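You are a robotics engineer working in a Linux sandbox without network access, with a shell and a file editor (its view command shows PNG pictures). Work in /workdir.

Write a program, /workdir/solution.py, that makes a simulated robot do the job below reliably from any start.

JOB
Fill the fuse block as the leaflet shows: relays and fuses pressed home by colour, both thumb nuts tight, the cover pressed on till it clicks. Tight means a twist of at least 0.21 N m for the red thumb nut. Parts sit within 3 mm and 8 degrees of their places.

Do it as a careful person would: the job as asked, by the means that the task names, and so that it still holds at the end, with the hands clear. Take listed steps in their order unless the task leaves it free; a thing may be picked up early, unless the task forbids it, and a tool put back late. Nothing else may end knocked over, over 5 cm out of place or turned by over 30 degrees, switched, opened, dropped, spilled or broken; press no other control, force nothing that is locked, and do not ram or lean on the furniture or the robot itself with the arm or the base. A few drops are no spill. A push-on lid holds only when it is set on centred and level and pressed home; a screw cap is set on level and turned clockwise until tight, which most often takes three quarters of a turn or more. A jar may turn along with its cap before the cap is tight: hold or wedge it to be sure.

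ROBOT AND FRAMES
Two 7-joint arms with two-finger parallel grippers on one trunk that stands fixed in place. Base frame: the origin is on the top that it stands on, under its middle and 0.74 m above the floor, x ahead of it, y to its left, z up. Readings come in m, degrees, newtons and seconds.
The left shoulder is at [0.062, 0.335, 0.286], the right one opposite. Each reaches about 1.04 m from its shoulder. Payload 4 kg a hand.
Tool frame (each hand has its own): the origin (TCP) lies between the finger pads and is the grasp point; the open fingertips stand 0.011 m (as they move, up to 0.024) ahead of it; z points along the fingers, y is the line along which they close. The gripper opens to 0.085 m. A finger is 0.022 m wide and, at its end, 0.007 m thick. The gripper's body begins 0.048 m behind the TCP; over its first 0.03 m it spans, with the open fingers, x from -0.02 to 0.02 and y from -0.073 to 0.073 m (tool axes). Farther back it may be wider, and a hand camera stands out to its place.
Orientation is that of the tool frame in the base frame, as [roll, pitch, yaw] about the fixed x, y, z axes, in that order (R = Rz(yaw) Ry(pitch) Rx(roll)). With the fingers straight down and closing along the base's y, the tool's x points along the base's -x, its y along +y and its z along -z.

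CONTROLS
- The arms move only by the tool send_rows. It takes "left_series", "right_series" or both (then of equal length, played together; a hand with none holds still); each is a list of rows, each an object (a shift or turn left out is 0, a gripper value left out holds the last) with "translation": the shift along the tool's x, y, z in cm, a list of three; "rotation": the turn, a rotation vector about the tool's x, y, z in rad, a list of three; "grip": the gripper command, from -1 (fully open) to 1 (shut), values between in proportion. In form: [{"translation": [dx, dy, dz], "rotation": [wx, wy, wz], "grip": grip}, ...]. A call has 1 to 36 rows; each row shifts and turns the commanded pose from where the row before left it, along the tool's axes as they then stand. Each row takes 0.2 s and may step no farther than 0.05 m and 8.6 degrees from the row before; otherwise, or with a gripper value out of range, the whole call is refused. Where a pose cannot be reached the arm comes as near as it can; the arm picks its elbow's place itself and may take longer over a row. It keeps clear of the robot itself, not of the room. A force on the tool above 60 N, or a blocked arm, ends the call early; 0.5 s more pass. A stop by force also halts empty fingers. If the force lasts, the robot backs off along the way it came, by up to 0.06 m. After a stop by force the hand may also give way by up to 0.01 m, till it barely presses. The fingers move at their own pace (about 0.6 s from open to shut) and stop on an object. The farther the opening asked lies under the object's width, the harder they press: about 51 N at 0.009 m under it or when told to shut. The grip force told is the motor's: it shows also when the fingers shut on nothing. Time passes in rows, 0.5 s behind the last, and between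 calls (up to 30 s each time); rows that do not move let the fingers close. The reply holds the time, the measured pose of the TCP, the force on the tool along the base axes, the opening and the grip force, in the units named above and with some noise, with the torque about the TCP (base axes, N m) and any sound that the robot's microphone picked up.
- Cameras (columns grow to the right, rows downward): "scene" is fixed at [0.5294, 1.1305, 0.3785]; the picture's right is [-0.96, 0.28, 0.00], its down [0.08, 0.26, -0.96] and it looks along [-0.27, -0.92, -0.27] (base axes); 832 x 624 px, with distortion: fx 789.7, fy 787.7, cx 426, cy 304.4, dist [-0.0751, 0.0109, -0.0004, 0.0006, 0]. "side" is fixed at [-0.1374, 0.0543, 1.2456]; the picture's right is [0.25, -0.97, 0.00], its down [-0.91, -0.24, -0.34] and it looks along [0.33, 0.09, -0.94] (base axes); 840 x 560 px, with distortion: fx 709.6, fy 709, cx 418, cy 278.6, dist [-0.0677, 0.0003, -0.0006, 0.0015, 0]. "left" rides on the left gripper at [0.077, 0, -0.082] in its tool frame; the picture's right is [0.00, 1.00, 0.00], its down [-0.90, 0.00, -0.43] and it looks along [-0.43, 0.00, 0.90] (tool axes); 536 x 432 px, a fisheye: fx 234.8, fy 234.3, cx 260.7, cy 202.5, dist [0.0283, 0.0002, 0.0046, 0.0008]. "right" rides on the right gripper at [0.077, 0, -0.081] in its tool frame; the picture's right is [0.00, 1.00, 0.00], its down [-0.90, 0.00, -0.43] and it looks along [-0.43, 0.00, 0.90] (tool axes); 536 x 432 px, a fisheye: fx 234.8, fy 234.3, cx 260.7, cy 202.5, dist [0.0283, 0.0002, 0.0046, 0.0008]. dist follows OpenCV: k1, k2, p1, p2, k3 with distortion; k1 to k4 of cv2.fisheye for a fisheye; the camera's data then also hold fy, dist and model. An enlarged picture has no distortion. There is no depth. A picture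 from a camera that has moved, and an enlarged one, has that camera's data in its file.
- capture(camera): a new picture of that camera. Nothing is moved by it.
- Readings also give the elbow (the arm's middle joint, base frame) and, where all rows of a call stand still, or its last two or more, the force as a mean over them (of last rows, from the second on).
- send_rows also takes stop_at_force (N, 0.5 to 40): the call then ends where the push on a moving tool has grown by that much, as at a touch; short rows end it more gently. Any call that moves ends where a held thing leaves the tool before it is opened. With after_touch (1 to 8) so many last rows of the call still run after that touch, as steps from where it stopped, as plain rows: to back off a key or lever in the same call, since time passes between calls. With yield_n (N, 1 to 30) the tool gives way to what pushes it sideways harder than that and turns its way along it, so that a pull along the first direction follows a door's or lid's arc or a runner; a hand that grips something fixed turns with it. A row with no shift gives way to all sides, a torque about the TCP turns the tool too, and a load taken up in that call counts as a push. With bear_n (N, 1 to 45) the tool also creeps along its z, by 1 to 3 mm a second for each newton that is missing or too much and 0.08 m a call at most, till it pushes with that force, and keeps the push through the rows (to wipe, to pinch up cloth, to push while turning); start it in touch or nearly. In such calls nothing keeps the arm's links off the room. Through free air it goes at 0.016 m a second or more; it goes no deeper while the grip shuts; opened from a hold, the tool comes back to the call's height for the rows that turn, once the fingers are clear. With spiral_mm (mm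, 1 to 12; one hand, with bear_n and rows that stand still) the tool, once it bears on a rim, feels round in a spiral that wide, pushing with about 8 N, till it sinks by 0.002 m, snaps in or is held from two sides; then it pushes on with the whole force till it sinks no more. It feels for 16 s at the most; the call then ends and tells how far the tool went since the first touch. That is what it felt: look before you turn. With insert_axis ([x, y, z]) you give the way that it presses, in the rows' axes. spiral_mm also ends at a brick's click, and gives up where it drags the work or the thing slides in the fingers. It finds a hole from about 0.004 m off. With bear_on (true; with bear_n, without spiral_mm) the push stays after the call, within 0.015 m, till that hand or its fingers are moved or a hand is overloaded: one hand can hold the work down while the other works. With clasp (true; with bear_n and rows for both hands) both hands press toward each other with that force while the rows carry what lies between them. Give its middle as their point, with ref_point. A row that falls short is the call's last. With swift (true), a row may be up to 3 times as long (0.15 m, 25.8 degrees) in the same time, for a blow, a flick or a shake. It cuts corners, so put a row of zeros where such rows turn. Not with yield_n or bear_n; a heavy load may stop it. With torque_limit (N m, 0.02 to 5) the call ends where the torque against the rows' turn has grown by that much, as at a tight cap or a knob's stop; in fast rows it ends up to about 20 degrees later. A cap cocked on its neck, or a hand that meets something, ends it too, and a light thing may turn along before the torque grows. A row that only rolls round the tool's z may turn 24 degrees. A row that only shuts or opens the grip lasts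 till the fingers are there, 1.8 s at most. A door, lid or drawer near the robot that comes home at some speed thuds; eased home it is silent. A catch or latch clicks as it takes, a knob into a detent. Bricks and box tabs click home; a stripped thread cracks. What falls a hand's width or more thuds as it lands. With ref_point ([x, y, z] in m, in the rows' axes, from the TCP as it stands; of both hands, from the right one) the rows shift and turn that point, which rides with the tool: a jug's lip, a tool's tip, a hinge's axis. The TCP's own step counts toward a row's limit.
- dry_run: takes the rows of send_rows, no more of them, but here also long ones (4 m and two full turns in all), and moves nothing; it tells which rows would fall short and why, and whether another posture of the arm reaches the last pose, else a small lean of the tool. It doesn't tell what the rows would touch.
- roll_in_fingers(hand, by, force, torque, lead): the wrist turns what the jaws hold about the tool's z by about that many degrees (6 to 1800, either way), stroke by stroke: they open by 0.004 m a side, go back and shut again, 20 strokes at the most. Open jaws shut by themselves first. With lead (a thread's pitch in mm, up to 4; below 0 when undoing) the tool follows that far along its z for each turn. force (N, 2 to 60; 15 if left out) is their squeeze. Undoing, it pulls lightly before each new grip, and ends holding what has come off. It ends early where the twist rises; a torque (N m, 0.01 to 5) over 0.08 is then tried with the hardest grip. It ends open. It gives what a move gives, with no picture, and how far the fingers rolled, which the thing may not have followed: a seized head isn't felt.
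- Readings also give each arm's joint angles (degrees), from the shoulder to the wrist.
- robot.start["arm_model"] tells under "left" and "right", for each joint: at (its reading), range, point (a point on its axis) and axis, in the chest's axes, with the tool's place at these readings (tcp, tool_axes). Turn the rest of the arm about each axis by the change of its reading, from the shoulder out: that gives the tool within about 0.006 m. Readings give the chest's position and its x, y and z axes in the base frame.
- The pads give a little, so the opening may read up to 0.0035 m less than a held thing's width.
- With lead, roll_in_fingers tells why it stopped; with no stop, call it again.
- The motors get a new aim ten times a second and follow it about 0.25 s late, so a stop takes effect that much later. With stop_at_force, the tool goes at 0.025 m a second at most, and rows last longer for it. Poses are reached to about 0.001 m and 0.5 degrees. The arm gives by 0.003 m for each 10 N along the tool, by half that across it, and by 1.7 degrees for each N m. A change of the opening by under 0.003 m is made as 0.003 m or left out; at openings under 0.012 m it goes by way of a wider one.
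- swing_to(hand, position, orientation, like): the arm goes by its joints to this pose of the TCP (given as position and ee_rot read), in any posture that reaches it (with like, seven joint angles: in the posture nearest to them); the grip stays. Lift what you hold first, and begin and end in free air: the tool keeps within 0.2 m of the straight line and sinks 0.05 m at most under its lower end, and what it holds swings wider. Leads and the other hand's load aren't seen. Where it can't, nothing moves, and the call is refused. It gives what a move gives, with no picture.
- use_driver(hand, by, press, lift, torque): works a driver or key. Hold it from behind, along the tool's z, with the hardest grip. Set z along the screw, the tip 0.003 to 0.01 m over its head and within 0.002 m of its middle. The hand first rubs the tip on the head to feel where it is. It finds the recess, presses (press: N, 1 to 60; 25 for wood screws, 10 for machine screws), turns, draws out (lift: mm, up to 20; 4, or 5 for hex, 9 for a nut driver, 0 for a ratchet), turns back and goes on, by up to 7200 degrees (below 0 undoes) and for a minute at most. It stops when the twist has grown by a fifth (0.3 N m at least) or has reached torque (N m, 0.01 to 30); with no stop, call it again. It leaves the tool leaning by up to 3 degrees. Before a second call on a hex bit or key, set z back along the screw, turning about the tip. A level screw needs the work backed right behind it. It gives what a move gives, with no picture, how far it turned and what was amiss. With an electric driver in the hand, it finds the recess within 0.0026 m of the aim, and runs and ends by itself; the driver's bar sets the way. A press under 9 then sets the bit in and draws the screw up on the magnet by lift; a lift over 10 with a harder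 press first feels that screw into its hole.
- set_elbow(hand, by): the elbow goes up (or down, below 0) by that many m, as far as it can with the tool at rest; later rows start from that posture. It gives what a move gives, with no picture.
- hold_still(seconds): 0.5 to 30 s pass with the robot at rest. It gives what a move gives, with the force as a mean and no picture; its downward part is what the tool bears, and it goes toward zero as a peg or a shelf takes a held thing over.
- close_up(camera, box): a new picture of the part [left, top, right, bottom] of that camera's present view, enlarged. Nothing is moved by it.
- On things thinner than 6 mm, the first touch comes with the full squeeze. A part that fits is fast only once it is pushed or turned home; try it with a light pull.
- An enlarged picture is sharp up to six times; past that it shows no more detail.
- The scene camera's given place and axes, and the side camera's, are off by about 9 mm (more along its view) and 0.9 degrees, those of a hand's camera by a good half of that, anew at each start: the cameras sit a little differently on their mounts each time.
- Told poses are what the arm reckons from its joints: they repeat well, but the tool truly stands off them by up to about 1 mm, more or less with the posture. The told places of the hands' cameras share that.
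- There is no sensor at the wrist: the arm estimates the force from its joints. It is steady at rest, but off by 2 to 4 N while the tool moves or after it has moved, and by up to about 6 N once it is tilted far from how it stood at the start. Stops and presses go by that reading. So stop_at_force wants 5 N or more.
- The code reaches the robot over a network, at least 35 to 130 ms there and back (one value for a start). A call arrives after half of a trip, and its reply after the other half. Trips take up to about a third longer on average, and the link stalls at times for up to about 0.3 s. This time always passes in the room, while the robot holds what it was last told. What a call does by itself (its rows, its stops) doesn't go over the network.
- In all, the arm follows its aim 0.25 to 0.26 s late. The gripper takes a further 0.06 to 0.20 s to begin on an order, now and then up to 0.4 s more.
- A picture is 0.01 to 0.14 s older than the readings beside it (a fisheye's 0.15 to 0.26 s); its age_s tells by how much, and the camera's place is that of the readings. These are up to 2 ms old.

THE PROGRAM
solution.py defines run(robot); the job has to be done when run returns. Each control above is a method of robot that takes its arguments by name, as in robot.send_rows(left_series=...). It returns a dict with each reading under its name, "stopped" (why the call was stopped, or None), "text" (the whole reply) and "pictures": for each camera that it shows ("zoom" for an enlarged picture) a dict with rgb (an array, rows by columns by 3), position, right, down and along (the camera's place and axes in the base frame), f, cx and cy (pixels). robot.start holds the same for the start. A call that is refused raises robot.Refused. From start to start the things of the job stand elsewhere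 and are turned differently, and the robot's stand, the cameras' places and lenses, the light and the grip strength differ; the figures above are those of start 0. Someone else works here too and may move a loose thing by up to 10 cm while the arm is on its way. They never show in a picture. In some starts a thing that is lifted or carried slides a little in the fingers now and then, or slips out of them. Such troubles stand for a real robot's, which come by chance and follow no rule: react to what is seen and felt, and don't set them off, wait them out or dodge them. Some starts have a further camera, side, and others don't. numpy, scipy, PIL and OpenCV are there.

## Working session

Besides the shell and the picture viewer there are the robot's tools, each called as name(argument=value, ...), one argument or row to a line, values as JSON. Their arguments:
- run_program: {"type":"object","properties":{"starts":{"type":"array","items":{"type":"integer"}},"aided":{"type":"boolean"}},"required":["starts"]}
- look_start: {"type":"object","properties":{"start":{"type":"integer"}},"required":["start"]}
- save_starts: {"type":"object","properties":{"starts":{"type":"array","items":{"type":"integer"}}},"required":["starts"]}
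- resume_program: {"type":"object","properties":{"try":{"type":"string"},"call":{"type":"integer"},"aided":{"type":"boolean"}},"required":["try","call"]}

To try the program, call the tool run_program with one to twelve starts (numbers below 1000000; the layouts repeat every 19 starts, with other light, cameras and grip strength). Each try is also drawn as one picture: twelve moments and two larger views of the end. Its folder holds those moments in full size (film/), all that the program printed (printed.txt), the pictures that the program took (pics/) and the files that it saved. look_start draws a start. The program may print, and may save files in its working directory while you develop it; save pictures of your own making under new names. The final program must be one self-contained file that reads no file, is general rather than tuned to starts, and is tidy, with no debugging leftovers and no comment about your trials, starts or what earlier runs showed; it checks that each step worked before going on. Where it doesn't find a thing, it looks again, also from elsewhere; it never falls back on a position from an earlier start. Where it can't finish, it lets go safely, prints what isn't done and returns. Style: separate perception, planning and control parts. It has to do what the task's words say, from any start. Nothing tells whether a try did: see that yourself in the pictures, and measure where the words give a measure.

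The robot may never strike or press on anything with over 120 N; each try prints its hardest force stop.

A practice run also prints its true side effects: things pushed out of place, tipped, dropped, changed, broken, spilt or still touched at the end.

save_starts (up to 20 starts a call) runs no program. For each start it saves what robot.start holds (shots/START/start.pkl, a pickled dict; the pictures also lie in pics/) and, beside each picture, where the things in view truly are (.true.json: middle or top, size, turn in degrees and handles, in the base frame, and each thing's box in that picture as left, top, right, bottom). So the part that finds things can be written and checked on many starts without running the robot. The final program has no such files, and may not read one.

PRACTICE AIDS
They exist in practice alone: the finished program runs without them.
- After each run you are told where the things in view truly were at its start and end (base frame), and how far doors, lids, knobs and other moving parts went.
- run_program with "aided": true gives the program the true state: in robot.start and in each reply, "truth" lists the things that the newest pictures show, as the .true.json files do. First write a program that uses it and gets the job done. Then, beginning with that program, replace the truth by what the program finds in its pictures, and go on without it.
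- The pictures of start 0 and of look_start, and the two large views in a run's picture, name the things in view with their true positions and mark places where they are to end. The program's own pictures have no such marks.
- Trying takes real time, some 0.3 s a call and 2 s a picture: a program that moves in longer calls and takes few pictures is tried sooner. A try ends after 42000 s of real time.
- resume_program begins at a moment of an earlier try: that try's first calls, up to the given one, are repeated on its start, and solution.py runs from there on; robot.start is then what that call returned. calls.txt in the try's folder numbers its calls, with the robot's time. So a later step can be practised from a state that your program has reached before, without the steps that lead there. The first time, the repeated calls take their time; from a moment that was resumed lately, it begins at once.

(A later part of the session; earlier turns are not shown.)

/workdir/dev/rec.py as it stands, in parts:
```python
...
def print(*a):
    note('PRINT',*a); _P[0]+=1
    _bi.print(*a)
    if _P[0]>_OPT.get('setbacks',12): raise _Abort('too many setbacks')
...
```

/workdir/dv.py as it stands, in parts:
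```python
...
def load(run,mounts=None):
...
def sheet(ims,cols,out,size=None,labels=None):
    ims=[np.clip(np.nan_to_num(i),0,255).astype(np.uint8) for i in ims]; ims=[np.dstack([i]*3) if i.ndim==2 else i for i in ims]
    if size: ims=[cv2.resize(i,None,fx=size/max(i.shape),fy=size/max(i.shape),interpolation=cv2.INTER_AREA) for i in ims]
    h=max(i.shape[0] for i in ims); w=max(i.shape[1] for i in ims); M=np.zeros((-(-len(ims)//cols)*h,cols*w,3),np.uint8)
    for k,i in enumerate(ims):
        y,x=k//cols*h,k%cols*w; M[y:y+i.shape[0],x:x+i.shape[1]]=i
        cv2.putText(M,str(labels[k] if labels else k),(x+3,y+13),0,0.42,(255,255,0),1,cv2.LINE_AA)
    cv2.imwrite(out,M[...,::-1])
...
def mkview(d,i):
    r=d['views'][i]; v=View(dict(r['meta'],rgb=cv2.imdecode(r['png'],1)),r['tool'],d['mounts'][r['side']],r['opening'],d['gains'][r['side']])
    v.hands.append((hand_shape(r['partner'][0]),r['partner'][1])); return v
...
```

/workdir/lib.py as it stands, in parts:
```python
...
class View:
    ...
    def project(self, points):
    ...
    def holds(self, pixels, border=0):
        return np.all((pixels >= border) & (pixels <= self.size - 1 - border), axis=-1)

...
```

```bash
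cd /workdir && cat dv.py dev/sc.py; cat src/38_parts.py
```

```text
import pickle,glob,json,numpy as np,cv2
from lib import *
np.set_printoptions(precision=2,suppress=True,linewidth=170)
def load(run,mounts=None):
    d=pickle.load(open(sorted(glob.glob(f'runs/{run}/rec.pkl'))[-1],'rb')); out=[]
    mounts=mounts or d.get('mounts') or {}
    for r in d['views']:
        v=View(dict(r['meta'],rgb=cv2.imdecode(r['png'],1)),r['tool'],mounts.get(r['side'],NOMINAL_MOUNT),r['opening']); v.tag=r['tag']; v.side=r['side']; v.load=r.get('load'); v.t=r.get('t'); out.append(v)
        if 'partner' in r: v.hands.append((hand_shape(r['partner'][0]),r['partner'][1]))
    for side in('left','right'):
        W=[v for v in out if v.side==side and v.tag=='wide']
        g=d.get('gains',{}).get(side, white_balance(W) if W else np.ones(3))
        for v in out:
            if v.side==side: v.gains=g
    return out,d
def sheet(ims,cols,out,size=None,labels=None):
    ims=[np.clip(np.nan_to_num(i),0,255).astype(np.uint8) for i in ims]; ims=[np.dstack([i]*3) if i.ndim==2 else i for i in ims]
    if size: ims=[cv2.resize(i,None,fx=size/max(i.shape),fy=size/max(i.shape),interpolation=cv2.INTER_AREA) for i in ims]
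    h=max(i.shape[0] for i in ims); w=max(i.shape[1] for i in ims); M=np.zeros((-(-len(ims)//cols)*h,cols*w,3),np.uint8)
    for k,i in enumerate(ims):
        y,x=k//cols*h,k%cols*w; M[y:y+i.shape[0],x:x+i.shape[1]]=i
        cv2.putText(M,str(labels[k] if labels else k),(x+3,y+13),0,0.42,(255,255,0),1,cv2.LINE_AA)
    cv2.imwrite(out,M[...,::-1])
def truth(start):
    th={}
    for f in sorted(glob.glob(f'shots/{start%19}/pics/*.true.json')):
        for t in json.load(open(f))['things']: th[(t['name'],tuple(t['centre']))]=t
    return list(th.values())
def draw(v,bodies,im=None,blockers=(),col=(255,0,255),up=1):
    im=(cv2.resize(v.rgb,None,fx=up,fy=up,interpolation=cv2.INTER_CUBIC) if im is None else im).copy()
    for shape,pose in bodies:
        o=Outline(shape,pose,v,blockers)
        for u,n,r in zip((o.pixels+0.5)*up-0.5,o.normals,o.body_rim):
            t=np.array([-n[1],n[0]])*1.5
            cv2.line(im,tuple(((u-t)*16).astype(int)),tuple(((u+t)*16).astype(int)),col if r else (0,255,255),1,cv2.LINE_AA,4)
    return im
X14=np.load('/workdir/cal14.npy'); M14=NOMINAL_MOUNT@twist(X14[:6]/1000); B14=shift(X14[6]/1000,X14[7]/1000)@turn('z',X14[8])
def old7(): 
    out=[]
    for n,z,(p,R),w in pickle.load(open('runs/007_start14/views.pkl','rb')):
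        v=View(z,frame(p,R),M14,w if np.isscalar(w) else 0.085); v.tag=n; out.append(v)
    return out
KINDS={k.name:k for k in LOOSE_KINDS+(COVER,)}
def mkpart(t): return Part(KINDS[t[0]],t[1],t[2],t[3])
def showrun(run,ids,out='/tmp/v.png',cols=4,size=380,overlay=True):
    d=pickle.load(open(sorted(glob.glob(f'runs/{run}*/rec.pkl'))[-1],'rb')); ims=[]; lab=[]
    for i in ids:
        r=d['views'][i]; v=mkview(d,i)
        st=(d['views'][i+1]['state'] if overlay=='after' and i+1<len(d['views']) else r['state'])
        bodies=[mkpart(p).body for p in st['loose']+list(st['fitted'].values())]
        for side,(p,w) in st['loads'].items():
            q=mkpart(p); bodies.append((q.kind.shape,(r['tool'] if side==r['side'] else r['partner'][1])@q.pose))
        im=cv2.resize(v.rgb,None,fx=size/536,fy=size/536,interpolation=cv2.INTER_AREA)
        ims.append(draw(v,bodies,im=im,up=size/536) if overlay else im); lab.append(f"{i} {r['side'][0]} {r['tag'][-30:]}")
    sheet(ims,cols,out,labels=lab); return d
def mkview(d,i):
    r=d['views'][i]; v=View(dict(r['meta'],rgb=cv2.imdecode(r['png'],1)),r['tool'],d['mounts'][r['side']],r['opening'],d['gains'][r['side']])
    v.hands.append((hand_shape(r['partner'][0]),r['partner'][1])); return v
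def mkscene(d,i):
    st=d['views'][i]['state']; fx=[]
    for k,(b,p) in enumerate(st['fixtures']):
        fx.append(([TRUNK,ARM_BASE,ARM_BASE,LEAFLET,WALL][k] if b is None else Shape([box(*(b[1]-b[0])[:2]/MM,b[0][2]/MM,b[1][2]/MM)],10),p))
    return Scene(fx,st['block'],st['tray'],[mkpart(p) for p in st['loose']],{SEATS[k]:mkpart(p) for k,p in st['fitted'].items()})
def pads(opening,th=6.5,dg=0.0):
    gap=opening/2/MM+dg; tip=tip_reach(opening)/MM; out=[]
    arc=[(7+4*np.sin(a),tip-4+4*np.cos(a)) for a in np.radians([90,60,30,0])]
    outline=[(11,tip-37.5)]+arc+[(-x,z) for x,z in arc[::-1]]+[(-11,tip-37.5)]
    for side in (turn('z',0),turn('z',180)):
        out.append(Solid(outline,-gap-th,-gap,place=side@turn('x',90)))
    return Shape(out,1.0)
"""offline scene from a recorded run"""
from dev.emul import *
def world_at(run,i):
    d=pickle.load(open(sorted(glob.glob(f'runs/{run}*/rec.pkl'))[-1],'rb'))
    class R: Refused=RuntimeError; start=d['start']
    link=Link(R); L=Arm(link,'left'); Rr=Arm(link,'right'); L.partner,Rr.partner=Rr,L
    sc=mkscene(d,i); sc.bench=Overhead.__new__(Overhead); sc.bench.bench=sc.bench.seen=d['bench']
    r=d['views'][i]
    for a in (L,Rr):
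        a.mount,a.block=d['mounts'][a.side],d['blocks'][a.side]
        if a.side==r['side']: put(a,r['joints'],r['opening'])
        else: put(a,stance(a,r['partner'][1]).joints,r['partner'][0])
        if a.side in r['state']['loads']: a.load,a.load_width=mkpart(r['state']['loads'][a.side][0]),r['state']['loads'][a.side][1]
    return L,Rr,sc,d
# ======================================================================================
# Perception: the small parts
# ======================================================================================

# For each colour: its range of hues and its least saturation.
HUES = {'red': (-15, 13, 0.3), 'orange': (13, 33, 0.4), 'beige': (33, 45, 0.18), 'yellow': (45, 66, 0.33),
        'green': (108, 149, 0.36), 'teal': (149, 180, 0.33), 'blue': (200, 245, 0.25)}
NEUTRAL = ('black', 'grey')
GOOD_MATCH = 0.72   # the quality below which other ways to lie are tried


class Palette:
    """Where a close view shows each colour."""

    def __init__(self, view):
        per_mm = view.scale(view.on_level(view.size / 2, 0.02)) * MM
        self.view, self.per_mm = view, per_mm
        self.image = cv2.GaussianBlur(view.colours, (0, 0), max(0.8, 0.35 * per_mm))
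        hue, saturation, self.value = np.moveaxis(cv2.cvtColor(self.image, cv2.COLOR_RGB2HSV), -1, 0)
        bench = self.value[greenness(self.image) > 0.06]
        self.bench_value = (np.median(bench) if len(bench) > 0.1 * self.value.size
                            else np.percentile(self.value, 75) / 1.7)
        self.masks = {name: ((hue - low) % 360 < high - low) & (saturation > least) & (self.value > 55)
                      for name, (low, high, least) in HUES.items()}
        self.masks['beige'] &= self.value > 0.95 * self.bench_value
        for name, mask in self.masks.items():
            solid = cv2.morphologyEx(np.uint8(mask), cv2.MORPH_OPEN, round_kernel(0.3 * per_mm))
            self.masks[name] = cv2.morphologyEx(solid, cv2.MORPH_CLOSE, round_kernel(1.5 * per_mm)) > 0
        self.masks.update(dict.fromkeys(NEUTRAL, saturation * self.value < 0.1 * self.value + 5))
        self.plain = cv2.morphologyEx(self.image, cv2.MORPH_OPEN, round_kernel(2.6 * per_mm))    # without lettering

    def blob_centre(self, colour, taken):
        """The middle of the thickest spot of a colour, or None."""
        mask = np.uint8(self.masks[colour] & ~taken)
        depth = cv2.distanceTransform(mask, cv2.DIST_L2, 3)
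        if depth.max() < 1.7 * self.per_mm:
            return None
        peak = np.unravel_index(depth.argmax(), depth.shape)
        labels = cv2.connectedComponents(np.uint8(depth > 0.8 * self.per_mm))[1]
        pixels, centre = np.argwhere(labels == labels[peak]), np.array(peak)
        for _ in range(3):
            centre = pixels[np.linalg.norm(pixels - centre, axis=1) < 19 * self.per_mm].mean(0)
        return centre[::-1], labels == labels[peak]

    def colourless_spots(self, taken):
        """Even faces and whole patches of about a relay's size: their middles, each with the share of its height."""
        plain = cv2.GaussianBlur(np.log(self.plain + 30), (0, 0), 0.5 * self.per_mm)
        steps = cv2.morphologyEx(plain, cv2.MORPH_GRADIENT, round_kernel(0.7 * self.per_mm)).max(2)
        free = np.uint8(self.masks['grey'] & ~taken)
        patches = cv2.morphologyEx(free, cv2.MORPH_CLOSE, round_kernel(4 * self.per_mm))
        for mask, radius, share in ((free * (steps < 0.07), 12, 1.0), (patches, 17, 0.5)):
            depth = cv2.distanceTransform(mask, cv2.DIST_L2, 5)
            peaks = (depth == cv2.dilate(depth, round_kernel(9 * self.per_mm))) & (np.abs(depth / self.per_mm - radius) < 5.5)
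            middles = cv2.connectedComponentsWithStats(cv2.dilate(np.uint8(peaks), round_kernel(3 * self.per_mm)))[3][1:]
            yield from ((middle, share) for middle in middles)

    def silhouette(self, part):
        """A window round a part's body, and the masks of its inside and its surroundings there."""
        mask = np.uint8(self.view.cover(solids_of([part.body], 'body')))
        left, top, width, height = cv2.boundingRect(mask)
        margin = int(4 * self.per_mm)
        window = np.s_[max(top - margin, 0):top + height + margin, max(left - margin, 0):left + width + margin]
        inward, outward = (cv2.distanceTransform(m, cv2.DIST_L2, 3) / self.per_mm for m in (mask[window], 1 - mask[window]))
        return window, inward > 0.9, (outward > 1.2) & (outward < 3)

    def colour_of(self, part):
        """Which of its kind's colours a part has, lettering and sheen aside; or None."""
        window, inside, _ = self.silhouette(part)
        pixels = self.image[window][inside]
        chroma = np.ptp(pixels, axis=1)
        hue, saturation, _ = cv2.cvtColor(pixels[chroma >= np.median(chroma)].mean(0)[None, None], cv2.COLOR_RGB2HSV)[0, 0]
        if saturation < 0.17:
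            return self.shade_of(part) if part.kind is RELAY else None
        misses = {name: abs((hue - (low + high) / 2 + 180) % 360 - 180) - (high - low) / 2
                  for name, (low, high, least) in HUES.items() if name in part.kind.colours and saturation > least - 0.05}
        return min(misses, key=misses.get) if min(misses.values(), default=np.inf) < 8 else None

    def fill(self, part, ignored):
        """The share of a part's outline that has its colour, less that of the ground around it."""
        window, inside, around = self.silhouette(part)
        inside, plain = inside & ~ignored[window], self.plain[window]
        if not inside.any():
            return 0.0
        fitting = alike = self.masks[part.colour][window] & ~ignored[window]
        if part.colour in NEUTRAL:
            tone = np.percentile(plain[inside], 65, 0)
            fitting = fitting & (plain.max(2) < 1.25 * tone.max() + 10)
            alike = fitting & (np.abs(plain - tone).max(2) < 0.04 * tone.max() + 2)
        return fitting[inside].mean() - alike[around].mean()

    def shade_of(self, part):
        """Black or grey, by a part's uppermost face in this view and the earlier ones, as a sheen may mislead one."""
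        axis = np.abs(part.pose[2, :3]).argmax()
        height = np.sign(part.pose[2, axis]) * part.kind.size[axis] / 2
        face = part.kind.shape.middle + np.insert((np.argwhere(np.ones((11, 11))) - 5) * 2 * MM, axis, height, axis=1)
        part.tones.append(np.percentile(pick_pixels(self.value, self.view.project(carry(part.pose, face))), 35) / self.bench_value)
        return NEUTRAL[int(np.median(part.tones) > 0.97)]


def stripe_turned(part, view):
    """A relay's pose, turned about its axis so that its stripe is where the view shows it; or None."""
    length, width, offset = RELAY_STRIPE
    spots = np.array([(x, offset + y, 25) for x in np.linspace(-0.45, 0.45, 15) * length
                      for y in (-0.2 * width, 0.2 * width)]) * MM
    if unit(view.eye - part.middle) @ part.pose[:3, 2] < 0.35:
        return None
    poses = [part.pose @ turn('z', angle) for angle in (0, 90, 180, 270)]
    whiteness = [np.percentile(pick_pixels(view.rgb, view.project(carry(pose, spots))).min(1), 25) for pose in poses]
    second, first = np.argsort(whiteness)[-2:]
    return poses[first] if whiteness[first] > whiteness[second] + 12 else None


class PartFinder:
    """Finds the parts that one close view shows, apart from those that are known already."""
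    RESTING = (4, 4, 0.7, 2.5, 2.5, 10)     # how far a guess may be off, in mm and degrees
    PROPPED = (5, 5, 6, 20, 20, 15)
    STANDING = (1.5, 1.5, 0.7, 2, 2, 3)

    def __init__(self, view, scene, known, kinds=LOOSE_KINDS):
        self.view, self.scene, self.kinds = view, scene, kinds
        self.palette = Palette(view)
        self.blockers = [(BLOCK, scene.block), (TRAY, scene.tray), *(part.body for part in known)]
        self.covers = [part for part in known if part.kind is COVER]
        small = [part.body for part in known if part.kind is not COVER]
        self.taken = (view.cover(solids_of(small + view.hands + [(STUDS, scene.block)]), 1.2 * self.palette.per_mm)
                      | view.cover(solids_of(scene.fixtures), -6 * self.palette.per_mm))

    def search(self, thorough=False):
        found = [part for kind, place in TRAY_PLACES if (part := self.standing_at(kind, self.scene.tray @ place))]
        for colour in HUES:
            tried = np.zeros_like(self.taken)
            for _ in range(8):
                spot = self.palette.blob_centre(colour, self.taken | tried)
                if spot is None:
                    break
                part = self.explain(spot[0], colour, 0.5)
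                if part:
                    found.append(part)
                else:
                    tried |= cv2.dilate(np.uint8(spot[1]), round_kernel(self.palette.per_mm)) > 0
        dull = [(TRUNK, UPRIGHT), *(part.body for part in self.covers)] + [(BLOCK, self.scene.block)] * (not thorough)
        tray = self.view.cover(solids_of([(TRAY, self.scene.tray)]))
        pale = tray & (self.palette.plain.max(2) > 0.87 * np.median(self.palette.value[tray])) if tray.any() else tray
        for pixel, share in self.palette.colourless_spots(self.taken | pale | self.view.cover(solids_of(dull))):
            part = None if self.taken[int(pixel[1]), int(pixel[0])] else self.explain(pixel, 'grey', share)
            if part:
                found.append(part)
        return found

    def standing_at(self, kind, pose):
        """The part that stands in one of the tray's places, or None."""
        pixels = self.view.project(carry(pose, kind.shape.body_corners))
        if kind not in self.kinds or not self.view.holds(pixels, 4).all():
            return None
        pose = fit_pose(kind.shape, pose, [self.view], self.STANDING, self.blockers, reaches=(2, 1.5, 1, 0.6))
        match = agreement(kind.shape, pose, [self.view], self.blockers)
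        part = Part(kind, None, pose, match.quality, [self.view])
        window, inside, _ = self.palette.silhouette(part)
        if match.quality < 0.5 or match.in_sight < 0.5 or self.taken[window][inside].mean() > 0.5:
            return None
        part.colour = self.palette.colour_of(part)
        return self.accept(part) if part.colour and (kind is not RELAY or stripe_turned(part, self.view) is not None) else None

    def ground(self, pixel, above):
        """The height of what a thing lies on, if a point that far above it is seen at the pixel."""
        tops = [(COVER.shape.solids[1], cover.pose) for cover in self.covers]
        for solid, pose in (*tops, (BLOCK.solids[0], self.scene.block), (TRAY.solids[0], self.scene.tray)):
            top = solid.rings[1]
            x, y, _ = carry(invert(pose), self.view.on_level(pixel, top[0, 2] + above))
            if top[0, 0] < x < top[2, 0] and top[0, 1] < y < top[2, 1]:
                return top[0, 2]
        return 0.0

    def guesses(self, pixel, colour, share):
        """Each way to lie of each kind of that colour, slid onto the picture's edges."""
        for kind in self.kinds:
            for attitude in kind.attitudes if colour in kind.colours else ():
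                heights = carry(attitude, kind.shape.body_corners)[:, 2]
                above = heights.min() + share * np.ptp(heights)
                ground = self.ground(pixel, above)
                x, y, _ = self.view.on_level(pixel, ground + above)
                sunk = [(TRAY, self.scene.tray)] if lowest([(kind.shape, attitude)]) < -MM else []
                if not sunk or abs(ground - TRAY_TOP) < MM:
                    pose, gain = slide_onto_edges(kind.shape, shift(x, y, ground) @ attitude, self.view, 5 * MM, sunk)
                    yield gain, Part(kind, colour, pose)

    def explain(self, pixel, colour, share):
        """The part that best explains a spot which lies at that share of its height, or None."""
        guesses = [part for gain, part in sorted(self.guesses(pixel, colour, share), key=lambda g: -g[0]) if gain > 0]
        guesses = [part for part in guesses[:40] if self.palette.fill(part, self.taken) > 0.35]
        groups = {}
        for part in guesses:
            groups.setdefault((part.kind, round(part.pose[2, 2])), []).append(part)
        shortlist = [part for (_, up), group in groups.items() for part in group[:1 if up else 3]]
        results = [self.judge(part, self.RESTING) for part in shortlist]
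        if results and max(results, key=lambda r: r[0])[1].quality < GOOD_MATCH:
            results += [self.judge(part, self.PROPPED, 0.85) for part in shortlist]
        results = [(score, part) for score, part in results if score > 0]
        return self.accept(max(results, key=lambda r: r[0])[1]) if results else None

    def accept(self, part):
        if part.colour in NEUTRAL and not part.tones:
            part.colour = self.palette.shade_of(part)
        if part.kind is RELAY and part.pose[2, 2] > 0.7:
            part.pose = first_of(stripe_turned(part, self.view), part.pose)
        self.taken |= self.view.cover(solids_of([part.body]), 1.2 * self.palette.per_mm)
        self.blockers.append(part.body)
        return part

    def judge(self, guess, spread, trust=1.0):
        shape, views = guess.kind.shape, [self.view]
        pose = fit_pose(shape, guess.pose, views, spread, self.blockers, reaches=(2, 1.5, 1, 0.6))
        match = agreement(shape, pose, views, self.blockers)
        part = Part(guess.kind, guess.colour, pose, match.quality, views)
        fill = self.palette.fill(part, self.taken)
        whole = self.view.holds(self.view.project(carry(pose, shape.body_corners))).all()
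        like_block = part.colour in NEUTRAL and room([part.body], self.blockers[:1]) < 10 * MM
        sound = (whole and match.quality > 0.58 + 0.12 * like_block and match.in_sight > 0.5 and fill > 0.6
                 and room([part.body], self.blockers[2:]) > -2 * MM and not sunk_into(shape, pose, self.scene.block))
        if pose[2, 2] < -0.7 and part.kind is not NUT or abs(pose[2, 0]) > 0.7 and part.kind in (MAXI, BLADE):
            trust *= 0.6    # it would hardly come to rest like that
        return trust * match.gain * fill * sound, part


def first_of(*poses):
    return next(pose for pose in poses if pose is not None)


def settled(part, eye, within=4):
    """A part's pose, levelled by up to some degrees and moved along the line of sight onto the top
    that it rests on; None if there is no such top."""
    pose, shape = part.pose, part.kind.shape
    axis = np.abs(pose[2, :3]).argmax()
    level = Rotation.align_vectors([UP], [pose[:3, axis] * np.sign(pose[2, axis])])[0]
    if level.magnitude() < np.radians(within):
        pose = frame(part.middle) @ frame(axes=level.as_matrix()) @ frame(-part.middle) @ pose
    low, body_low = (carry(pose, corners)[:, 2].min() for corners in (shape.corners, shape.body_corners))
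    gaps = [low, low - TRAY_TOP, *(body_low - place[2, 3] for kind, place in TRAY_PLACES if kind is part.kind)]
    gap, sight = min(gaps, key=abs), eye - part.middle
    if abs(gap) > 3 * MM:
        return None
    return frame(-gap * sight / sight[2]) @ pose


def refit(part, view, scene, closely=False):
    """Match a loose part with a new view. Tells whether it is still there; None if the view can't tell."""
    shape, blockers = part.kind.shape, scene.bodies(without=part)
    if Outline(shape, part.pose, view, [*blockers, *view.hands]).in_sight < 0.6:
        return None

    def fitted(start):
        pose = fit_pose(shape, start, [view], (2, 2, 0.3, 2.5, 2.5, 6), blockers)
        resting = settled(replace(part, pose=pose), view.eye)
        if resting is None:
            return fit_pose(shape, pose, [*part.views[-2:], view], PartFinder.PROPPED, blockers)
        return fit_pose(shape, resting, [view], (1, 1, 0.1, 0.6, 0.6, 3), blockers, reaches=(1, 0.7, 0.5))

    starts = [part.pose]
    if closely:
        away, level = unit((part.middle - view.eye) * [1, 1, 0]), first_of(settled(part, view.eye, 25), part.pose)
        starts += [frame(away * nudge * MM) @ level for nudge in (0, 2.5, -2.5)]
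    pose, quality = best_of(shape, [fitted(start) for start in starts], [view], blockers)
    if closely and quality < GOOD_MATCH and part.kind is not COVER:
        others = [other for other in (*scene.loose, *scene.fitted.values()) if other is not part]
        rival = PartFinder(view, scene, others, [part.kind]).explain(view.project(part.middle), part.colour, 0.5)
        if rival and rival.quality > quality + 0.05:
            pose, quality, part.views = rival.pose, rival.quality, []
    if quality < 0.55 or sunk_into(shape, pose, scene.block):
        return False
    part.pose, part.quality, part.views = pose, quality, [*part.views[-2:], view]
    return True


def sunk_into(shape, pose, block):
    """Whether a part's body would lie inside the bench or the block."""
    corners = carry(pose, shape.body_corners)
    return min(corners[:, 2].min(), BLOCK.distances(carry(invert(block), corners)).min()) < -3 * MM


def fit_held(part, tool, views):
    """The pose of a part between the pads of a hand at a pose, as some views show it, and its quality.

    One view cannot tell how far the part has slid along the line of sight.
    """
    shape, axes, doubt = part.kind.shape, tool[:3, :3], 1 if len(views) == 1 else 3
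    sight = unit((part.middle - views[0].eye) @ axes * [1, 0, 1])
    across = np.cross(sight, [0, 1, 0])
    pivot = frame(part.middle, axes)
    for nudges, angles in (((0, 2, -2), (0,)), ((0, 3, -3, 6, -6), (0, 15, -15))):
        starts = [pivot @ frame((a * across + b * sight) * MM) @ turn('y', angle) @ invert(pivot) @ part.pose
                  for a, b, angle in itertools.product(nudges, nudges[:1 if len(views) == 1 else 3], angles)]
        poses = [fit_pose(shape, start, views, (doubt, 0.7, doubt, 1, 4 * doubt, 1), axes=axes) for start in starts]
        pose, quality = best_of(shape, poses, views)
        if quality > 0.7:
            break
    return pose, quality


def between_pads(part):
    """A held part's pose in the tool's frame, squared up and centred as the shut jaws force it."""
    axes = part.pose[:3, :3]
    if part.kind is NUT:
        facing = np.array([0.0, 1.0, 0.0]) - axes[1, 2] * axes[:, 2]
    else:
        index = np.abs(axes[1]).argmax()
        facing = axes[:, index] * np.sign(axes[1, index])
    square = Rotation.align_vectors([[0, 1, 0]], [facing])[0].as_matrix()
    middle = carry(part.pose, np.mean(part.kind.shape.bounds, 0))
    return frame(middle * [1, 0, 1], square) @ frame(-middle) @ part.pose
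```

```bash
cd /workdir && for r in 174 175 176 179 181; do echo == $r; ./lg 050_start$r 150 'press |send_rows|snapshot|no place|held|lowered|line_up|look_at|measure_load' | grep -A3 -E "DROP" | grep -vE "slipped|^--" | cut -c1-130 | head -42; done | head -150
```

```text
== 174
#315 t544 v62 DROP red maxi fuse (50 A) [0.304 0.234 0.105]
#324 t556 v64 pick_for == red maxi fuse (50 A): right pass at [0.21  0.225 0.004] q0.82 up 0.02 lean 0 gripcost 0.3 cpu 2.2
#333 t571 v66 shut right w 29.2 for 29.3
#379 t665 v74 DROP red blade fuse (10 A) [0.327 0.33  0.095]
#388 t678 v76 pick_for == red blade fuse (10 A): right fish at [0.328 0.329 0.037] q0.91 up -0.00 lean 0 gripcost 0.3 cpu 7.4
#398 t700 v78 shut right w 19.2 for 22.6
#484 t872 v93 DROP blue blade fuse (15 A) [0.331 0.33  0.094]
#493 t886 v95 pick_for == blue blade fuse (15 A): left move at [0.33  0.327 0.047] q0.97 up 1.00 lean 15 gripcost 3.6 cpu 4.4
#502 t902 v97 shut left w 18.9 for 19.2
#596 t1071 v112 DROP beige blade fuse (5 A) [0.293 0.323 0.094]
#605 t1084 v114 pick_for == beige blade fuse (5 A): right fish at [0.281 0.32  0.037] q0.88 up 0.00 lean 0 gripcost 0.5 cpu 4.1
#615 t1104 v116 shut right w 22.7 for 24.3
#711 t1328 v133 DROP yellow blade fuse (20 A) [0.306 0.246 0.094]
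#720 t1339 v135 pick_for == yellow blade fuse (20 A): right move at [0.331 0.284 0.037] q0.91 up 0.00 lean 0 gripcost 1.5 cpu 3.9
#729 t1357 v137 shut right w 18.9 for 19.2
#810 t1515 v152 DROP blue blade fuse (15 A) [0.274 0.218 0.094]
#822 t1537 v155 PRINT blue blade fuse (15 A): the fingers find no room at the part
#828 t1554 v157 PRINT blue blade fuse (15 A): the fingers find no room at the part
#879 t1648 v170 DROP green blade fuse (30 A) [0.325 0.235 0.095]
#888 t1659 v172 pick_for == green blade fuse (30 A): right move at [0.329 0.241 0.037] q0.87 up -0.00 lean 0 gripcost 1.5 cpu 2.7
#897 t1675 v174 shut right w 19.2 for 19.2
== 175
#173 t306 v41 DROP green relay (FAN) [0.287 0.237 0.106]
#206 t353 v51 pick_for == green relay (FAN): right pass at [0.155 0.36  0.012] q0.80 up -1.00 lean 30 gripcost 5.2 cpu 4.2
#215 t371 v53 shut right w 27.9 for 28.0
#339 t627 v76 DROP black relay (START) [0.294 0.167 0.105]
#384 t694 v90 pick_for == black relay (START): right pass at [0.314 0.192 0.048] q0.73 up 0.02 lean 0 gripcost 0.2 cpu 2.5
#389 t718 v91 pick_for == black relay (START): right pass at [0.313 0.19  0.046] q0.82 up 0.04 lean 0 gripcost 0.4 cpu 2.8
#558 t1025 v142 DROP grey relay (SPARK) [0.305 0.155 0.105]
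#567 t1035 v144 pick_for == grey relay (SPARK): left pass at [0.367 0.08  0.013] q0.74 up -1.00 lean 15 gripcost 3.0 cpu 3.4
#572 t1047 v145 PRINT grey relay (SPARK): the part is not where it seemed to be
#749 t1368 v183 DROP orange maxi fuse (40 A) [0.279 0.328 0.105]
#758 t1380 v185 pick_for == orange maxi fuse (40 A): right drag at [0.278 0.435 0.004] q0.94 up 0.00 lean 20 gripcost 3.3 cpu 17.9
#771 t1433 v187 pick_for == orange maxi fuse (40 A): left pass at [0.355 0.433 0.004] q0.95 up 0.00 lean 0 gripcost 0.7 
#865 t1596 v204 DROP green maxi fuse (30 A) [0.277 0.255 0.106]
#874 t1607 v206 pick_for == green maxi fuse (30 A): right drag at [0.285 0.209 0.038] q0.64 up 0.00 lean 20 gripcost 3.3 cpu 18.5
#881 t1640 v207 PRINT green maxi fuse (30 A): the right hand did not get through: stopped in row 4 (right hand): the force on the 
#971 t1894 v231 DROP red maxi fuse (50 A) [0.31  0.254 0.105]
#980 t1906 v233 pick_for == red maxi fuse (50 A): right pass at [0.319 0.266 0.039] q0.91 up -0.00 lean 0 gripcost 0.4 cpu 2.3
#989 t1922 v235 shut right w 28.4 for 28.3
#1101 t2158 v259 DROP red blade fuse (10 A) [0.292 0.329 0.095]
#1113 t2176 v262 pick_for == red blade fuse (10 A): right drag at [0.206 0.457 0.003] q0.79 up 0.00 lean 40 gripcost 6.7 cpu 9.0
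#1125 t2208 v264 pick_for == red blade fuse (10 A): right move at [0.206 0.427 0.003] q0.94 up -0.00 lean 15 gripcost 6.2 cpu 11.7
#1216 t2390 v280 DROP blue blade fuse (15 A) [0.326 0.305 0.094]
#1225 t2403 v282 pick_for == blue blade fuse (15 A): right fish at [0.328 0.314 0.037] q0.90 up -0.00 lean 0 gripcost 0.3 cpu 8.2
#1230 t2423 v283 PRINT blue blade fuse (15 A): the part is not where it seemed to be
#1476 t2864 v334 DROP green blade fuse (30 A) [0.304 0.206 0.095]
#1490 t2894 v337 PRINT green blade fuse (30 A): the fingers find no room at the part
#1493 t2898 v338 pick_for == green blade fuse (30 A): right fish at [0.334 0.213 0.037] q0.92 up 0.03 lean 0 gripcost 6.1 cpu 4.3
== 176
#322 t608 v77 DROP grey relay (SPARK) [0.321 0.156 0.106]
#482 t889 v128 PRINT grey relay (SPARK): no such part is to be seen
#569 t1031 v156 pick_for == grey relay (SPARK): right pass at [0.32  0.165 0.048] q0.86 up -0.01 lean 0 gripcost 0.2 cpu 2.8
#645 t1201 v169 DROP orange maxi fuse (40 A) [0.296 0.331 0.106]
#654 t1213 v171 pick_for == orange maxi fuse (40 A): right drag at [0.263 0.415 0.004] q0.83 up -0.00 lean 20 gripcost 3.3 cpu 17.
#667 t1265 v173 pick_for == orange maxi fuse (40 A): right pass at [0.214 0.415 0.004] q0.97 up 0.00 lean 15 gripcost 3.1 cpu 2.1
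#729 t1373 v183 DROP blue maxi fuse (60 A) [0.297 0.288 0.105]
#738 t1385 v185 pick_for == blue maxi fuse (60 A): right fish at [0.274 0.287 0.038] q0.68 up -0.00 lean 0 gripcost 3.5 cpu 15.3
#748 t1417 v187 shut right w 28.5 for 31.2
#835 t1574 v202 DROP red maxi fuse (50 A) [0.296 0.203 0.106]
#844 t1585 v204 pick_for == red maxi fuse (50 A): left pass at [0.307 0.174 0.038] q0.92 up -0.00 lean 0 gripcost 0.7 cpu 2.3
#856 t1608 v206 shut left w 28.5 for 28.3
#899 t1683 v214 DROP red blade fuse (10 A) [0.296 0.33  0.095]
#932 t1728 v224 pick_for == red blade fuse (10 A): left move at [ 0.267 -0.113  0.024] q0.51 up 1.00 lean 30 gripcost 8.8 cpu 51.9
#944 t1778 v226 shut left w 0.0 for 5.1
#1059 t1996 v250 DROP blue blade fuse (15 A) [0.277 0.331 0.095]
#1068 t2010 v252 pick_for == blue blade fuse (15 A): right fish at [0.285 0.321 0.037] q0.87 up -0.00 lean 0 gripcost 2.6 cpu 4.2
#1078 t2030 v254 shut right w 19.2 for 20.4
#1181 t2230 v272 DROP beige blade fuse (5 A) [0.33  0.275 0.095]
#1190 t2242 v274 pick_for == beige blade fuse (5 A): left fish at [0.323 0.337 0.037] q0.92 up -0.01 lean 0 gripcost 0.3 cpu 4.7
#1201 t2267 v276 shut left w 19.2 for 22.8
#1293 t2438 v287 DROP yellow blade fuse (20 A) [0.275 0.276 0.095]
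#1302 t2450 v289 pick_for == yellow blade fuse (20 A): left drag at [0.277 0.326 0.044] q0.71 up 0.00 lean 20 gripcost 3.3 cpu 7.9
#1306 t2465 v290 PRINT yellow blade fuse (20 A): the part is not where it seemed to be
#1509 t2848 v347 DROP green blade fuse (30 A) [0.295 0.194 0.094]
#1521 t2871 v350 PRINT green blade fuse (30 A): the fingers find no room at the part
#1529 t2893 v352 PRINT green blade fuse (30 A): the fingers find no room at the part
== 179
#259 t458 v57 DROP black relay (START) [0.325 0.168 0.105]
#417 t715 v107 PRINT black relay (START): no such part is to be seen
#417 t715 v107 pick_for == grey relay (SPARK): right pass at [0.399 0.084 0.014] q0.80 up -0.00 lean 0 gripcost 0.2 cpu 2.8
#445 t771 v113 DROP grey relay (SPARK) [0.313 0.152 0.105]
#451 t779 v114 pick_for == grey relay (SPARK): left drag at [0.401 0.264 0.013] q0.71 up -0.00 lean 0 gripcost 0.0 cpu 6.8
#462 t804 v116 PRINT grey relay (SPARK): the part has been lost from sight
#640 t1170 v156 DROP orange maxi fuse (40 A) [0.334 0.329 0.105]
#649 t1183 v158 pick_for == orange maxi fuse (40 A): left pass at [0.319 0.327 0.038] q0.89 up 0.00 lean 0 gripcost 0.5 cpu 2.5
#658 t1197 v160 shut left w 28.4 for 28.3
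#724 t1317 v172 DROP blue maxi fuse (60 A) [0.302 0.31  0.105]
#733 t1330 v174 pick_for == blue maxi fuse (60 A): right fish at [0.276 0.308 0.039] q0.76 up 0.00 lean 0 gripcost 2.7 cpu 23.9
#743 t1369 v176 shut right w 28.4 for 29.7
#805 t1483 v187 DROP green maxi fuse (30 A) [0.298 0.287 0.106]
#823 t1506 v192 pick_for == green maxi fuse (30 A): left fish at [0.32  0.156 0.038] q0.87 up 0.01 lean 0 gripcost 0.3 cpu 8.7
#834 t1536 v194 shut left w 22.4 for 40.8
== 181
#332 t623 v69 DROP green maxi fuse (30 A) [0.313 0.272 0.106]
#341 t635 v71 pick_for == green maxi fuse (30 A): left pass at [0.319 0.272 0.038] q0.90 up 0.01 lean 0 gripcost 0.5 cpu 2.3
#352 t658 v73 shut left w 28.3 for 28.3
#397 t733 v81 DROP red maxi fuse (50 A) [0.333 0.231 0.105]
#406 t745 v83 pick_for == red maxi fuse (50 A): left pass at [0.318 0.237 0.038] q0.87 up 0.00 lean 0 gripcost 0.5 cpu 2.6
#417 t767 v85 shut left w 28.3 for 28.3
#482 t890 v97 DROP red blade fuse (10 A) [0.324 0.329 0.094]
#491 t904 v99 pick_for == red blade fuse (10 A): left pass at [0.336 0.436 0.003] q0.88 up 0.00 lean 0 gripcost 4.2 
#500 t918 v101 shut left w 18.5 for 18.2
#807 t1558 v177 DROP blue blade fuse (15 A) [0.295 0.224 0.094]
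#816 t1569 v179 pick_for == blue blade fuse (15 A): left pass at [0.284 0.22  0.044] q0.83 up 0.00 lean 15 gripcost 6.9 cpu 2.7
#825 t1585 v181 shut left w 4.7 for 4.3
#891 t1720 v193 DROP green blade fuse (30 A) [0.284 0.189 0.095]
#900 t1733 v195 pick_for == green blade fuse (30 A): right fish at [0.282 0.262 0.037] q0.83 up -0.01 lean 0 gripcost 1.1 cpu 3.9
#909 t1750 v197 shut right w 0.0 for 22.2
```

```bash
cd /workdir && sed -n 95,252p src/20_things.py; cat src/22_hand.py
```

```text
@dataclass(frozen=True, eq=False)
class Kind:
    """A sort of part. Its frame lies in the middle of its body's underside, z up when fitted."""
    name: str
    shape: Shape
    colours: tuple
    rests: tuple        # the ways in which it can lie on a level top
    twins: tuple        # turns about z after which it fits just as well
    hold_depth: float   # how far below its top the fingertips go to fit it
    engage: float       # how far above its seat it first meets the block

    @property
    def size(self):
        return self.shape.high - self.shape.low

    def attitudes(self):
        """Its rests at all headings that look different, each standing on the level z = 0."""
        found = {}
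        for rest, heading in itertools.product(self.rests, range(0, 360, 15)):
            pose = turn('z', heading) @ rest
            corners = carry(pose, self.shape.body_corners if rest is UPRIGHT else self.shape.corners)
            pose = frame([*-carry(pose, self.shape.middle)[:2], -corners[:, 2].min()]) @ pose
            looks = frozenset(map(tuple, np.round(carry(pose, self.shape.corners) / MM, 1) + 0.0))
            found.setdefault(looks, pose)
        return list(found.values())


def fuse_solids(width, depth, height, head, pitch, pin_width, pin_length):
    return [box(width, depth, 0, height - head + 0.5, rounding=0.3),
            box(width + 0.95, depth + 0.9, height - head, height, rounding=0.3),
            pin(pin_width, pin_length, -pitch), pin(pin_width, pin_length, pitch)]


UPRIGHT, ON_PINS, HEAD_DOWN = np.eye(4), np.eye(4), turn('x', 180)    # upright, the pins are in the tray's slots
ON_FACE, ON_EDGE = turn('x', 90), turn('y', 90)
RELAY_PINS = ((0, 8, 0), (-8.4, 0, 90), (8.4, 0, 90), (0, -8.4, 90))
RELAY_STRIPE = (21.7, 3.8, 9.7)     # length, width and distance from the middle

RELAY = Kind('relay', Shape([box(28, 28, 0, 25, rounding=1.2),
                             box(*RELAY_STRIPE[:2], 24, 25.1, y=RELAY_STRIPE[2], role='mark'),
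                             *(pin(6.3, 11, *place) for place in RELAY_PINS)]),
             ('black', 'grey', 'green'),
             (UPRIGHT, ON_PINS, HEAD_DOWN, *(ON_FACE @ turn('z', roll) for roll in (0, 90, 180, 270))),
             (0,), 15 * MM, 11 * MM)
MAXI = Kind('maxi fuse', Shape(fuse_solids(28.3, 8.0, 21.6, 2.5, 8.2, 8.0, 12.6)),
            ('orange', 'blue', 'green', 'red'), (UPRIGHT, ON_PINS, ON_FACE, ON_EDGE, HEAD_DOWN),
            (0, 180), 12 * MM, 12.6 * MM)
BLADE = Kind('blade fuse', Shape(fuse_solids(18.2, 4.2, 12.2, 1.9, 4.65, 5.2, 6.4), 1.5),
             ('red', 'blue', 'beige', 'yellow', 'green'), (UPRIGHT, ON_PINS, ON_FACE, ON_EDGE, HEAD_DOWN),
             (0, 180), 7.5 * MM, 6.4 * MM)
MAIN = Kind('main fuse', Shape([box(28.8, 16.6, 0, 11.2, rounding=0.8),
                                box(68, 16.1, 5.2, 6.2, role='metal'),
                                *(disc(8.5, 5, 6.3, x, role='mark') for x in (-25.4, 25.4))]),
            ('teal',), (UPRIGHT, ON_FACE, HEAD_DOWN), (0, 180), 9 * MM, 18 * MM)
NUT = Kind('thumb nut', Shape([disc(27.8, 8, 18, rounding=0.6), disc(16, 0, 8.5),
                               disc(8.5, 17, 18.1, role='mark'),
                               disc(9.5, -1, 0.1, role='mark', place=HEAD_DOWN)]),
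           ('red',), (UPRIGHT, HEAD_DOWN, ON_FACE, turn('x', 54)),
           tuple(range(0, 360, 30)), 9 * MM, 17 * MM)
COVER = Kind('cover', Shape([box(71, 13, 54, 76.5, rounding=1.5),
                             box(265, 150, 0, 54.8, role='metal')], 5),
             ('black',), (UPRIGHT,), (0, 180), 17 * MM, 8 * MM)
LOOSE_KINDS = (MAIN, NUT, RELAY, MAXI, BLADE)


@dataclass(frozen=True, eq=False)
class Seat:
    """A place on the block: what belongs there, and its pose in the block's frame."""
    label: str
    kind: Kind
    colour: str
    pose: np.ndarray

    def __str__(self):
        return f'{self.colour} {self.kind.name} ({self.label})'


def seat_row(kind, fillings, first, pitch, y, z):
    return [Seat(label, kind, colour, shift((first + i * pitch) * MM, y * MM, z * MM))
            for i, (label, colour) in enumerate(fillings)]


# The block's frame lies on the bench under the middle relay socket, with x along the rows
# and y towards the connector. The seats are in the order of the leaflet's steps.
SEATS = (
    seat_row(MAIN, [('125 A', 'teal')], 81.4, 0, -82, 39)
    + seat_row(NUT, [('inner stud', 'red'), ('outer stud', 'red')], 56, 50.8, -82, 45.3)
    + seat_row(RELAY, [('MAIN', 'black'), ('FUEL', 'grey'), ('FAN', 'green'),
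                       ('START', 'black'), ('SPARK', 'grey')], -96, 48, 0, 48)
    + seat_row(MAXI, [('40 A', 'orange'), ('60 A', 'blue'), ('30 A', 'green'), ('50 A', 'red')],
               -103, 39, -59, 49.5)
    + seat_row(BLADE, [('10 A', 'red'), ('15 A', 'blue'), ('5 A', 'beige'), ('20 A', 'yellow'),
                       ('15 A', 'blue'), ('30 A', 'green')], -109, 26, -96, 43.5)
    + seat_row(COVER, [('top', 'black')], 0, 0, -45.5, 26.2))

# For each kind of socket: its size and where its slots are, in mm.
SOCKETS = {RELAY: ((32.8, 32.8), [place[:2] for place in RELAY_PINS]),
           MAXI: ((33.2, 14.9), [(-8.2, 0), (8.2, 0)]),
           BLADE: ((22.6, 12.3), [(-4.65, 0), (4.65, 0)])}
SLOTS = np.vstack([carry(seat.pose, np.c_[SOCKETS[seat.kind][1], [-0.77] * len(SOCKETS[seat.kind][1])] * MM)
                   for seat in SEATS if seat.kind in SOCKETS])
AISLES = (-34 * MM, -78.2 * MM)     # the middle lines between the rows of sockets


def block_solids():
    solids = [box(252.5, 140, 22, 34, y=-45.5), box(267, 151.2, 0, 22.5, y=-45.5),
              box(68, 24, 2, 20.5, y=42), box(22, 24, 0, 7, -101, 40.5), box(22, 24, 0, 7, 101, 40.5)]
    for seat in SEATS:
        x, y, z = seat.pose[:3, 3] / MM
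        if seat.kind in SOCKETS:
            solids.append(box(*SOCKETS[seat.kind][0], 33, z, x, y))
        elif seat.kind is NUT:
            solids += [disc(18, 33, 44.3, x, y), disc(7.7, 43, 61, x, y)]
    return solids


BLOCK = Shape(block_solids(), 6)
STUDS = Shape([solid for solid in BLOCK.solids if solid.round])
TRAY_TOP = 18 * MM
TRAY_PLACES = [(kind, shift(*np.array([first + i * pitch, y, z]) * MM))
               for kind, count, first, pitch, y, z in ((RELAY, 5, -96, 48, 58, 18), (MAXI, 4, -100, 42, 0, 18),
                                                       (BLADE, 6, -104, 29, -56, 18), (MAIN, 1, 84, 0, 8, 23))
               for i in range(count)]
TRAY = Shape([box(256.5, 168.5, 0, 18, rounding=1), disc(7, 17, 25, 74, -31), disc(7, 17, 25, 106, -61),
              box(10, 26, 17, 29, 59, 8), box(10, 26, 17, 29, 109, 8)], 6)


# The leaflet stands like a tent behind its front edge, which runs along x.
LEAFLET = Shape([Solid([(0, 0), (260, 0), (170, 245)], -220, 220,
                       place=frame(axes=np.array([[0, 0, 1], [1, 0, 0], [0, 1, 0]])))], 10)
TRUNK = Shape([disc(104, 0, 45), box(72, 72, 40, 90), box(200, 56, 86, 107, -25),
               disc(46, 0, 800, place=shift(z=0.1) @ turn('y', -12))], 8)
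ARM_BASE = Shape([disc(106, 0, 345)], 10)
WALL = Shape([box(100, 2400, 0, 1000, x=50)], 200)     # it begins at its frame's origin


@dataclass(eq=False)
class Part:
    """A thing that has been seen, and how well its shape matched the pictures."""
    kind: Kind
    colour: str
    pose: np.ndarray
    quality: float = 0.0
    views: list = field(default_factory=list)   # the newest ones that show it at this pose
    tones: list = field(default_factory=list)   # how light it has looked, if it is colourless

    @property
    def middle(self):
        return carry(self.pose, self.kind.shape.middle)

    @property
    def body(self):
        return self.kind.shape, self.pose

    def __str__(self):
        return f'{self.colour} {self.kind.name}'
def tip_reach(opening):
    """How far the fingertips stand ahead of the tool's origin."""
    return np.sqrt(0.0571 ** 2 - (opening / 2 - 0.0049) ** 2) - 0.0325


def hand_shape(opening):
    return hand_shape_in_steps(round(opening / (0.5 * MM)))


@functools.cache
def hand_shape_in_steps(half_millimetres):
    """The gripper, its camera and the wrist in the tool's frame."""
    gap = half_millimetres / 4
    tip = tip_reach(2 * gap * MM) / MM
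    solids = [box(40, 80, -95, -48), disc(84, -170, -80), disc(92, -355, -170),
              box(42, 46, -118, -76, 79), box(50, 92, -178, -132, 62), box(24, 50, -128, -78, -48)]
    for side in (turn('z', 0), turn('z', 180)):
        sideways = side @ frame(axes=np.array([[0, 0, 1], [1, 0, 0], [0, 1, 0]]))
        knuckle = [(gap, tip - 40), (12, -62), (45, -75), (min(gap + 55, 73), tip - 88), (gap + 28, tip - 40)]
        solids += [box(22, 7, tip - 37.5, tip, y=gap + 3.5, place=side),
                   box(15, 7, tip - 42, tip - 6, y=gap + 10, place=side),
                   Solid(knuckle, -19.5, 19.5, place=sideways)]
    return Shape(solids, 4)
```

```bash
cd /workdir && cat > /tmp/a.py <<'E'
from dv import *
import sys
def over(run,pt,lo,hi):
    d=pickle.load(open(glob.glob(f'runs/{run}*/rec.pkl')[0],'rb')); out=[]
    for i in range(lo,min(hi,len(d['views']))):
        v=mkview(d,i)
        if d['views'][i]['tag']!='wide' and v.holds(v.project(np.array([pt])),40).all(): out.append(i)
    return d,out
ims=[];lab=[]
for run,pt,lo,hi in (('050_start177',(0.276,0.277,0.053),28,70),('050_start176',(0.32,0.165,0.048),77,157),('050_start179',(0.325,0.168,0.05),57,107),('050_start178',(0.283,0.326,0.046),57,121)):
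    d,o=over(run,pt,lo,hi); print(run,o)
    for i in o[:3]:
        v=mkview(d,i); u=v.project(np.array(pt)).astype(int); h=90
        im=cv2.copyMakeBorder(v.rgb,h,h,h,h,0)[u[1]:u[1]+2*h,u[0]:u[0]+2*h]
        ims.append(cv2.resize(im,(300,300),interpolation=cv2.INTER_CUBIC)); lab.append(f'{run[-3:]} v{i}')
sheet(ims,4,'/tmp/v.png',labels=lab)
E
./py /tmp/a.py
```

```text
050_start177 [29]
050_start176 [78, 92, 148, 155, 156]
050_start179 [58]
050_start178 [58, 70, 72, 73, 75]
```

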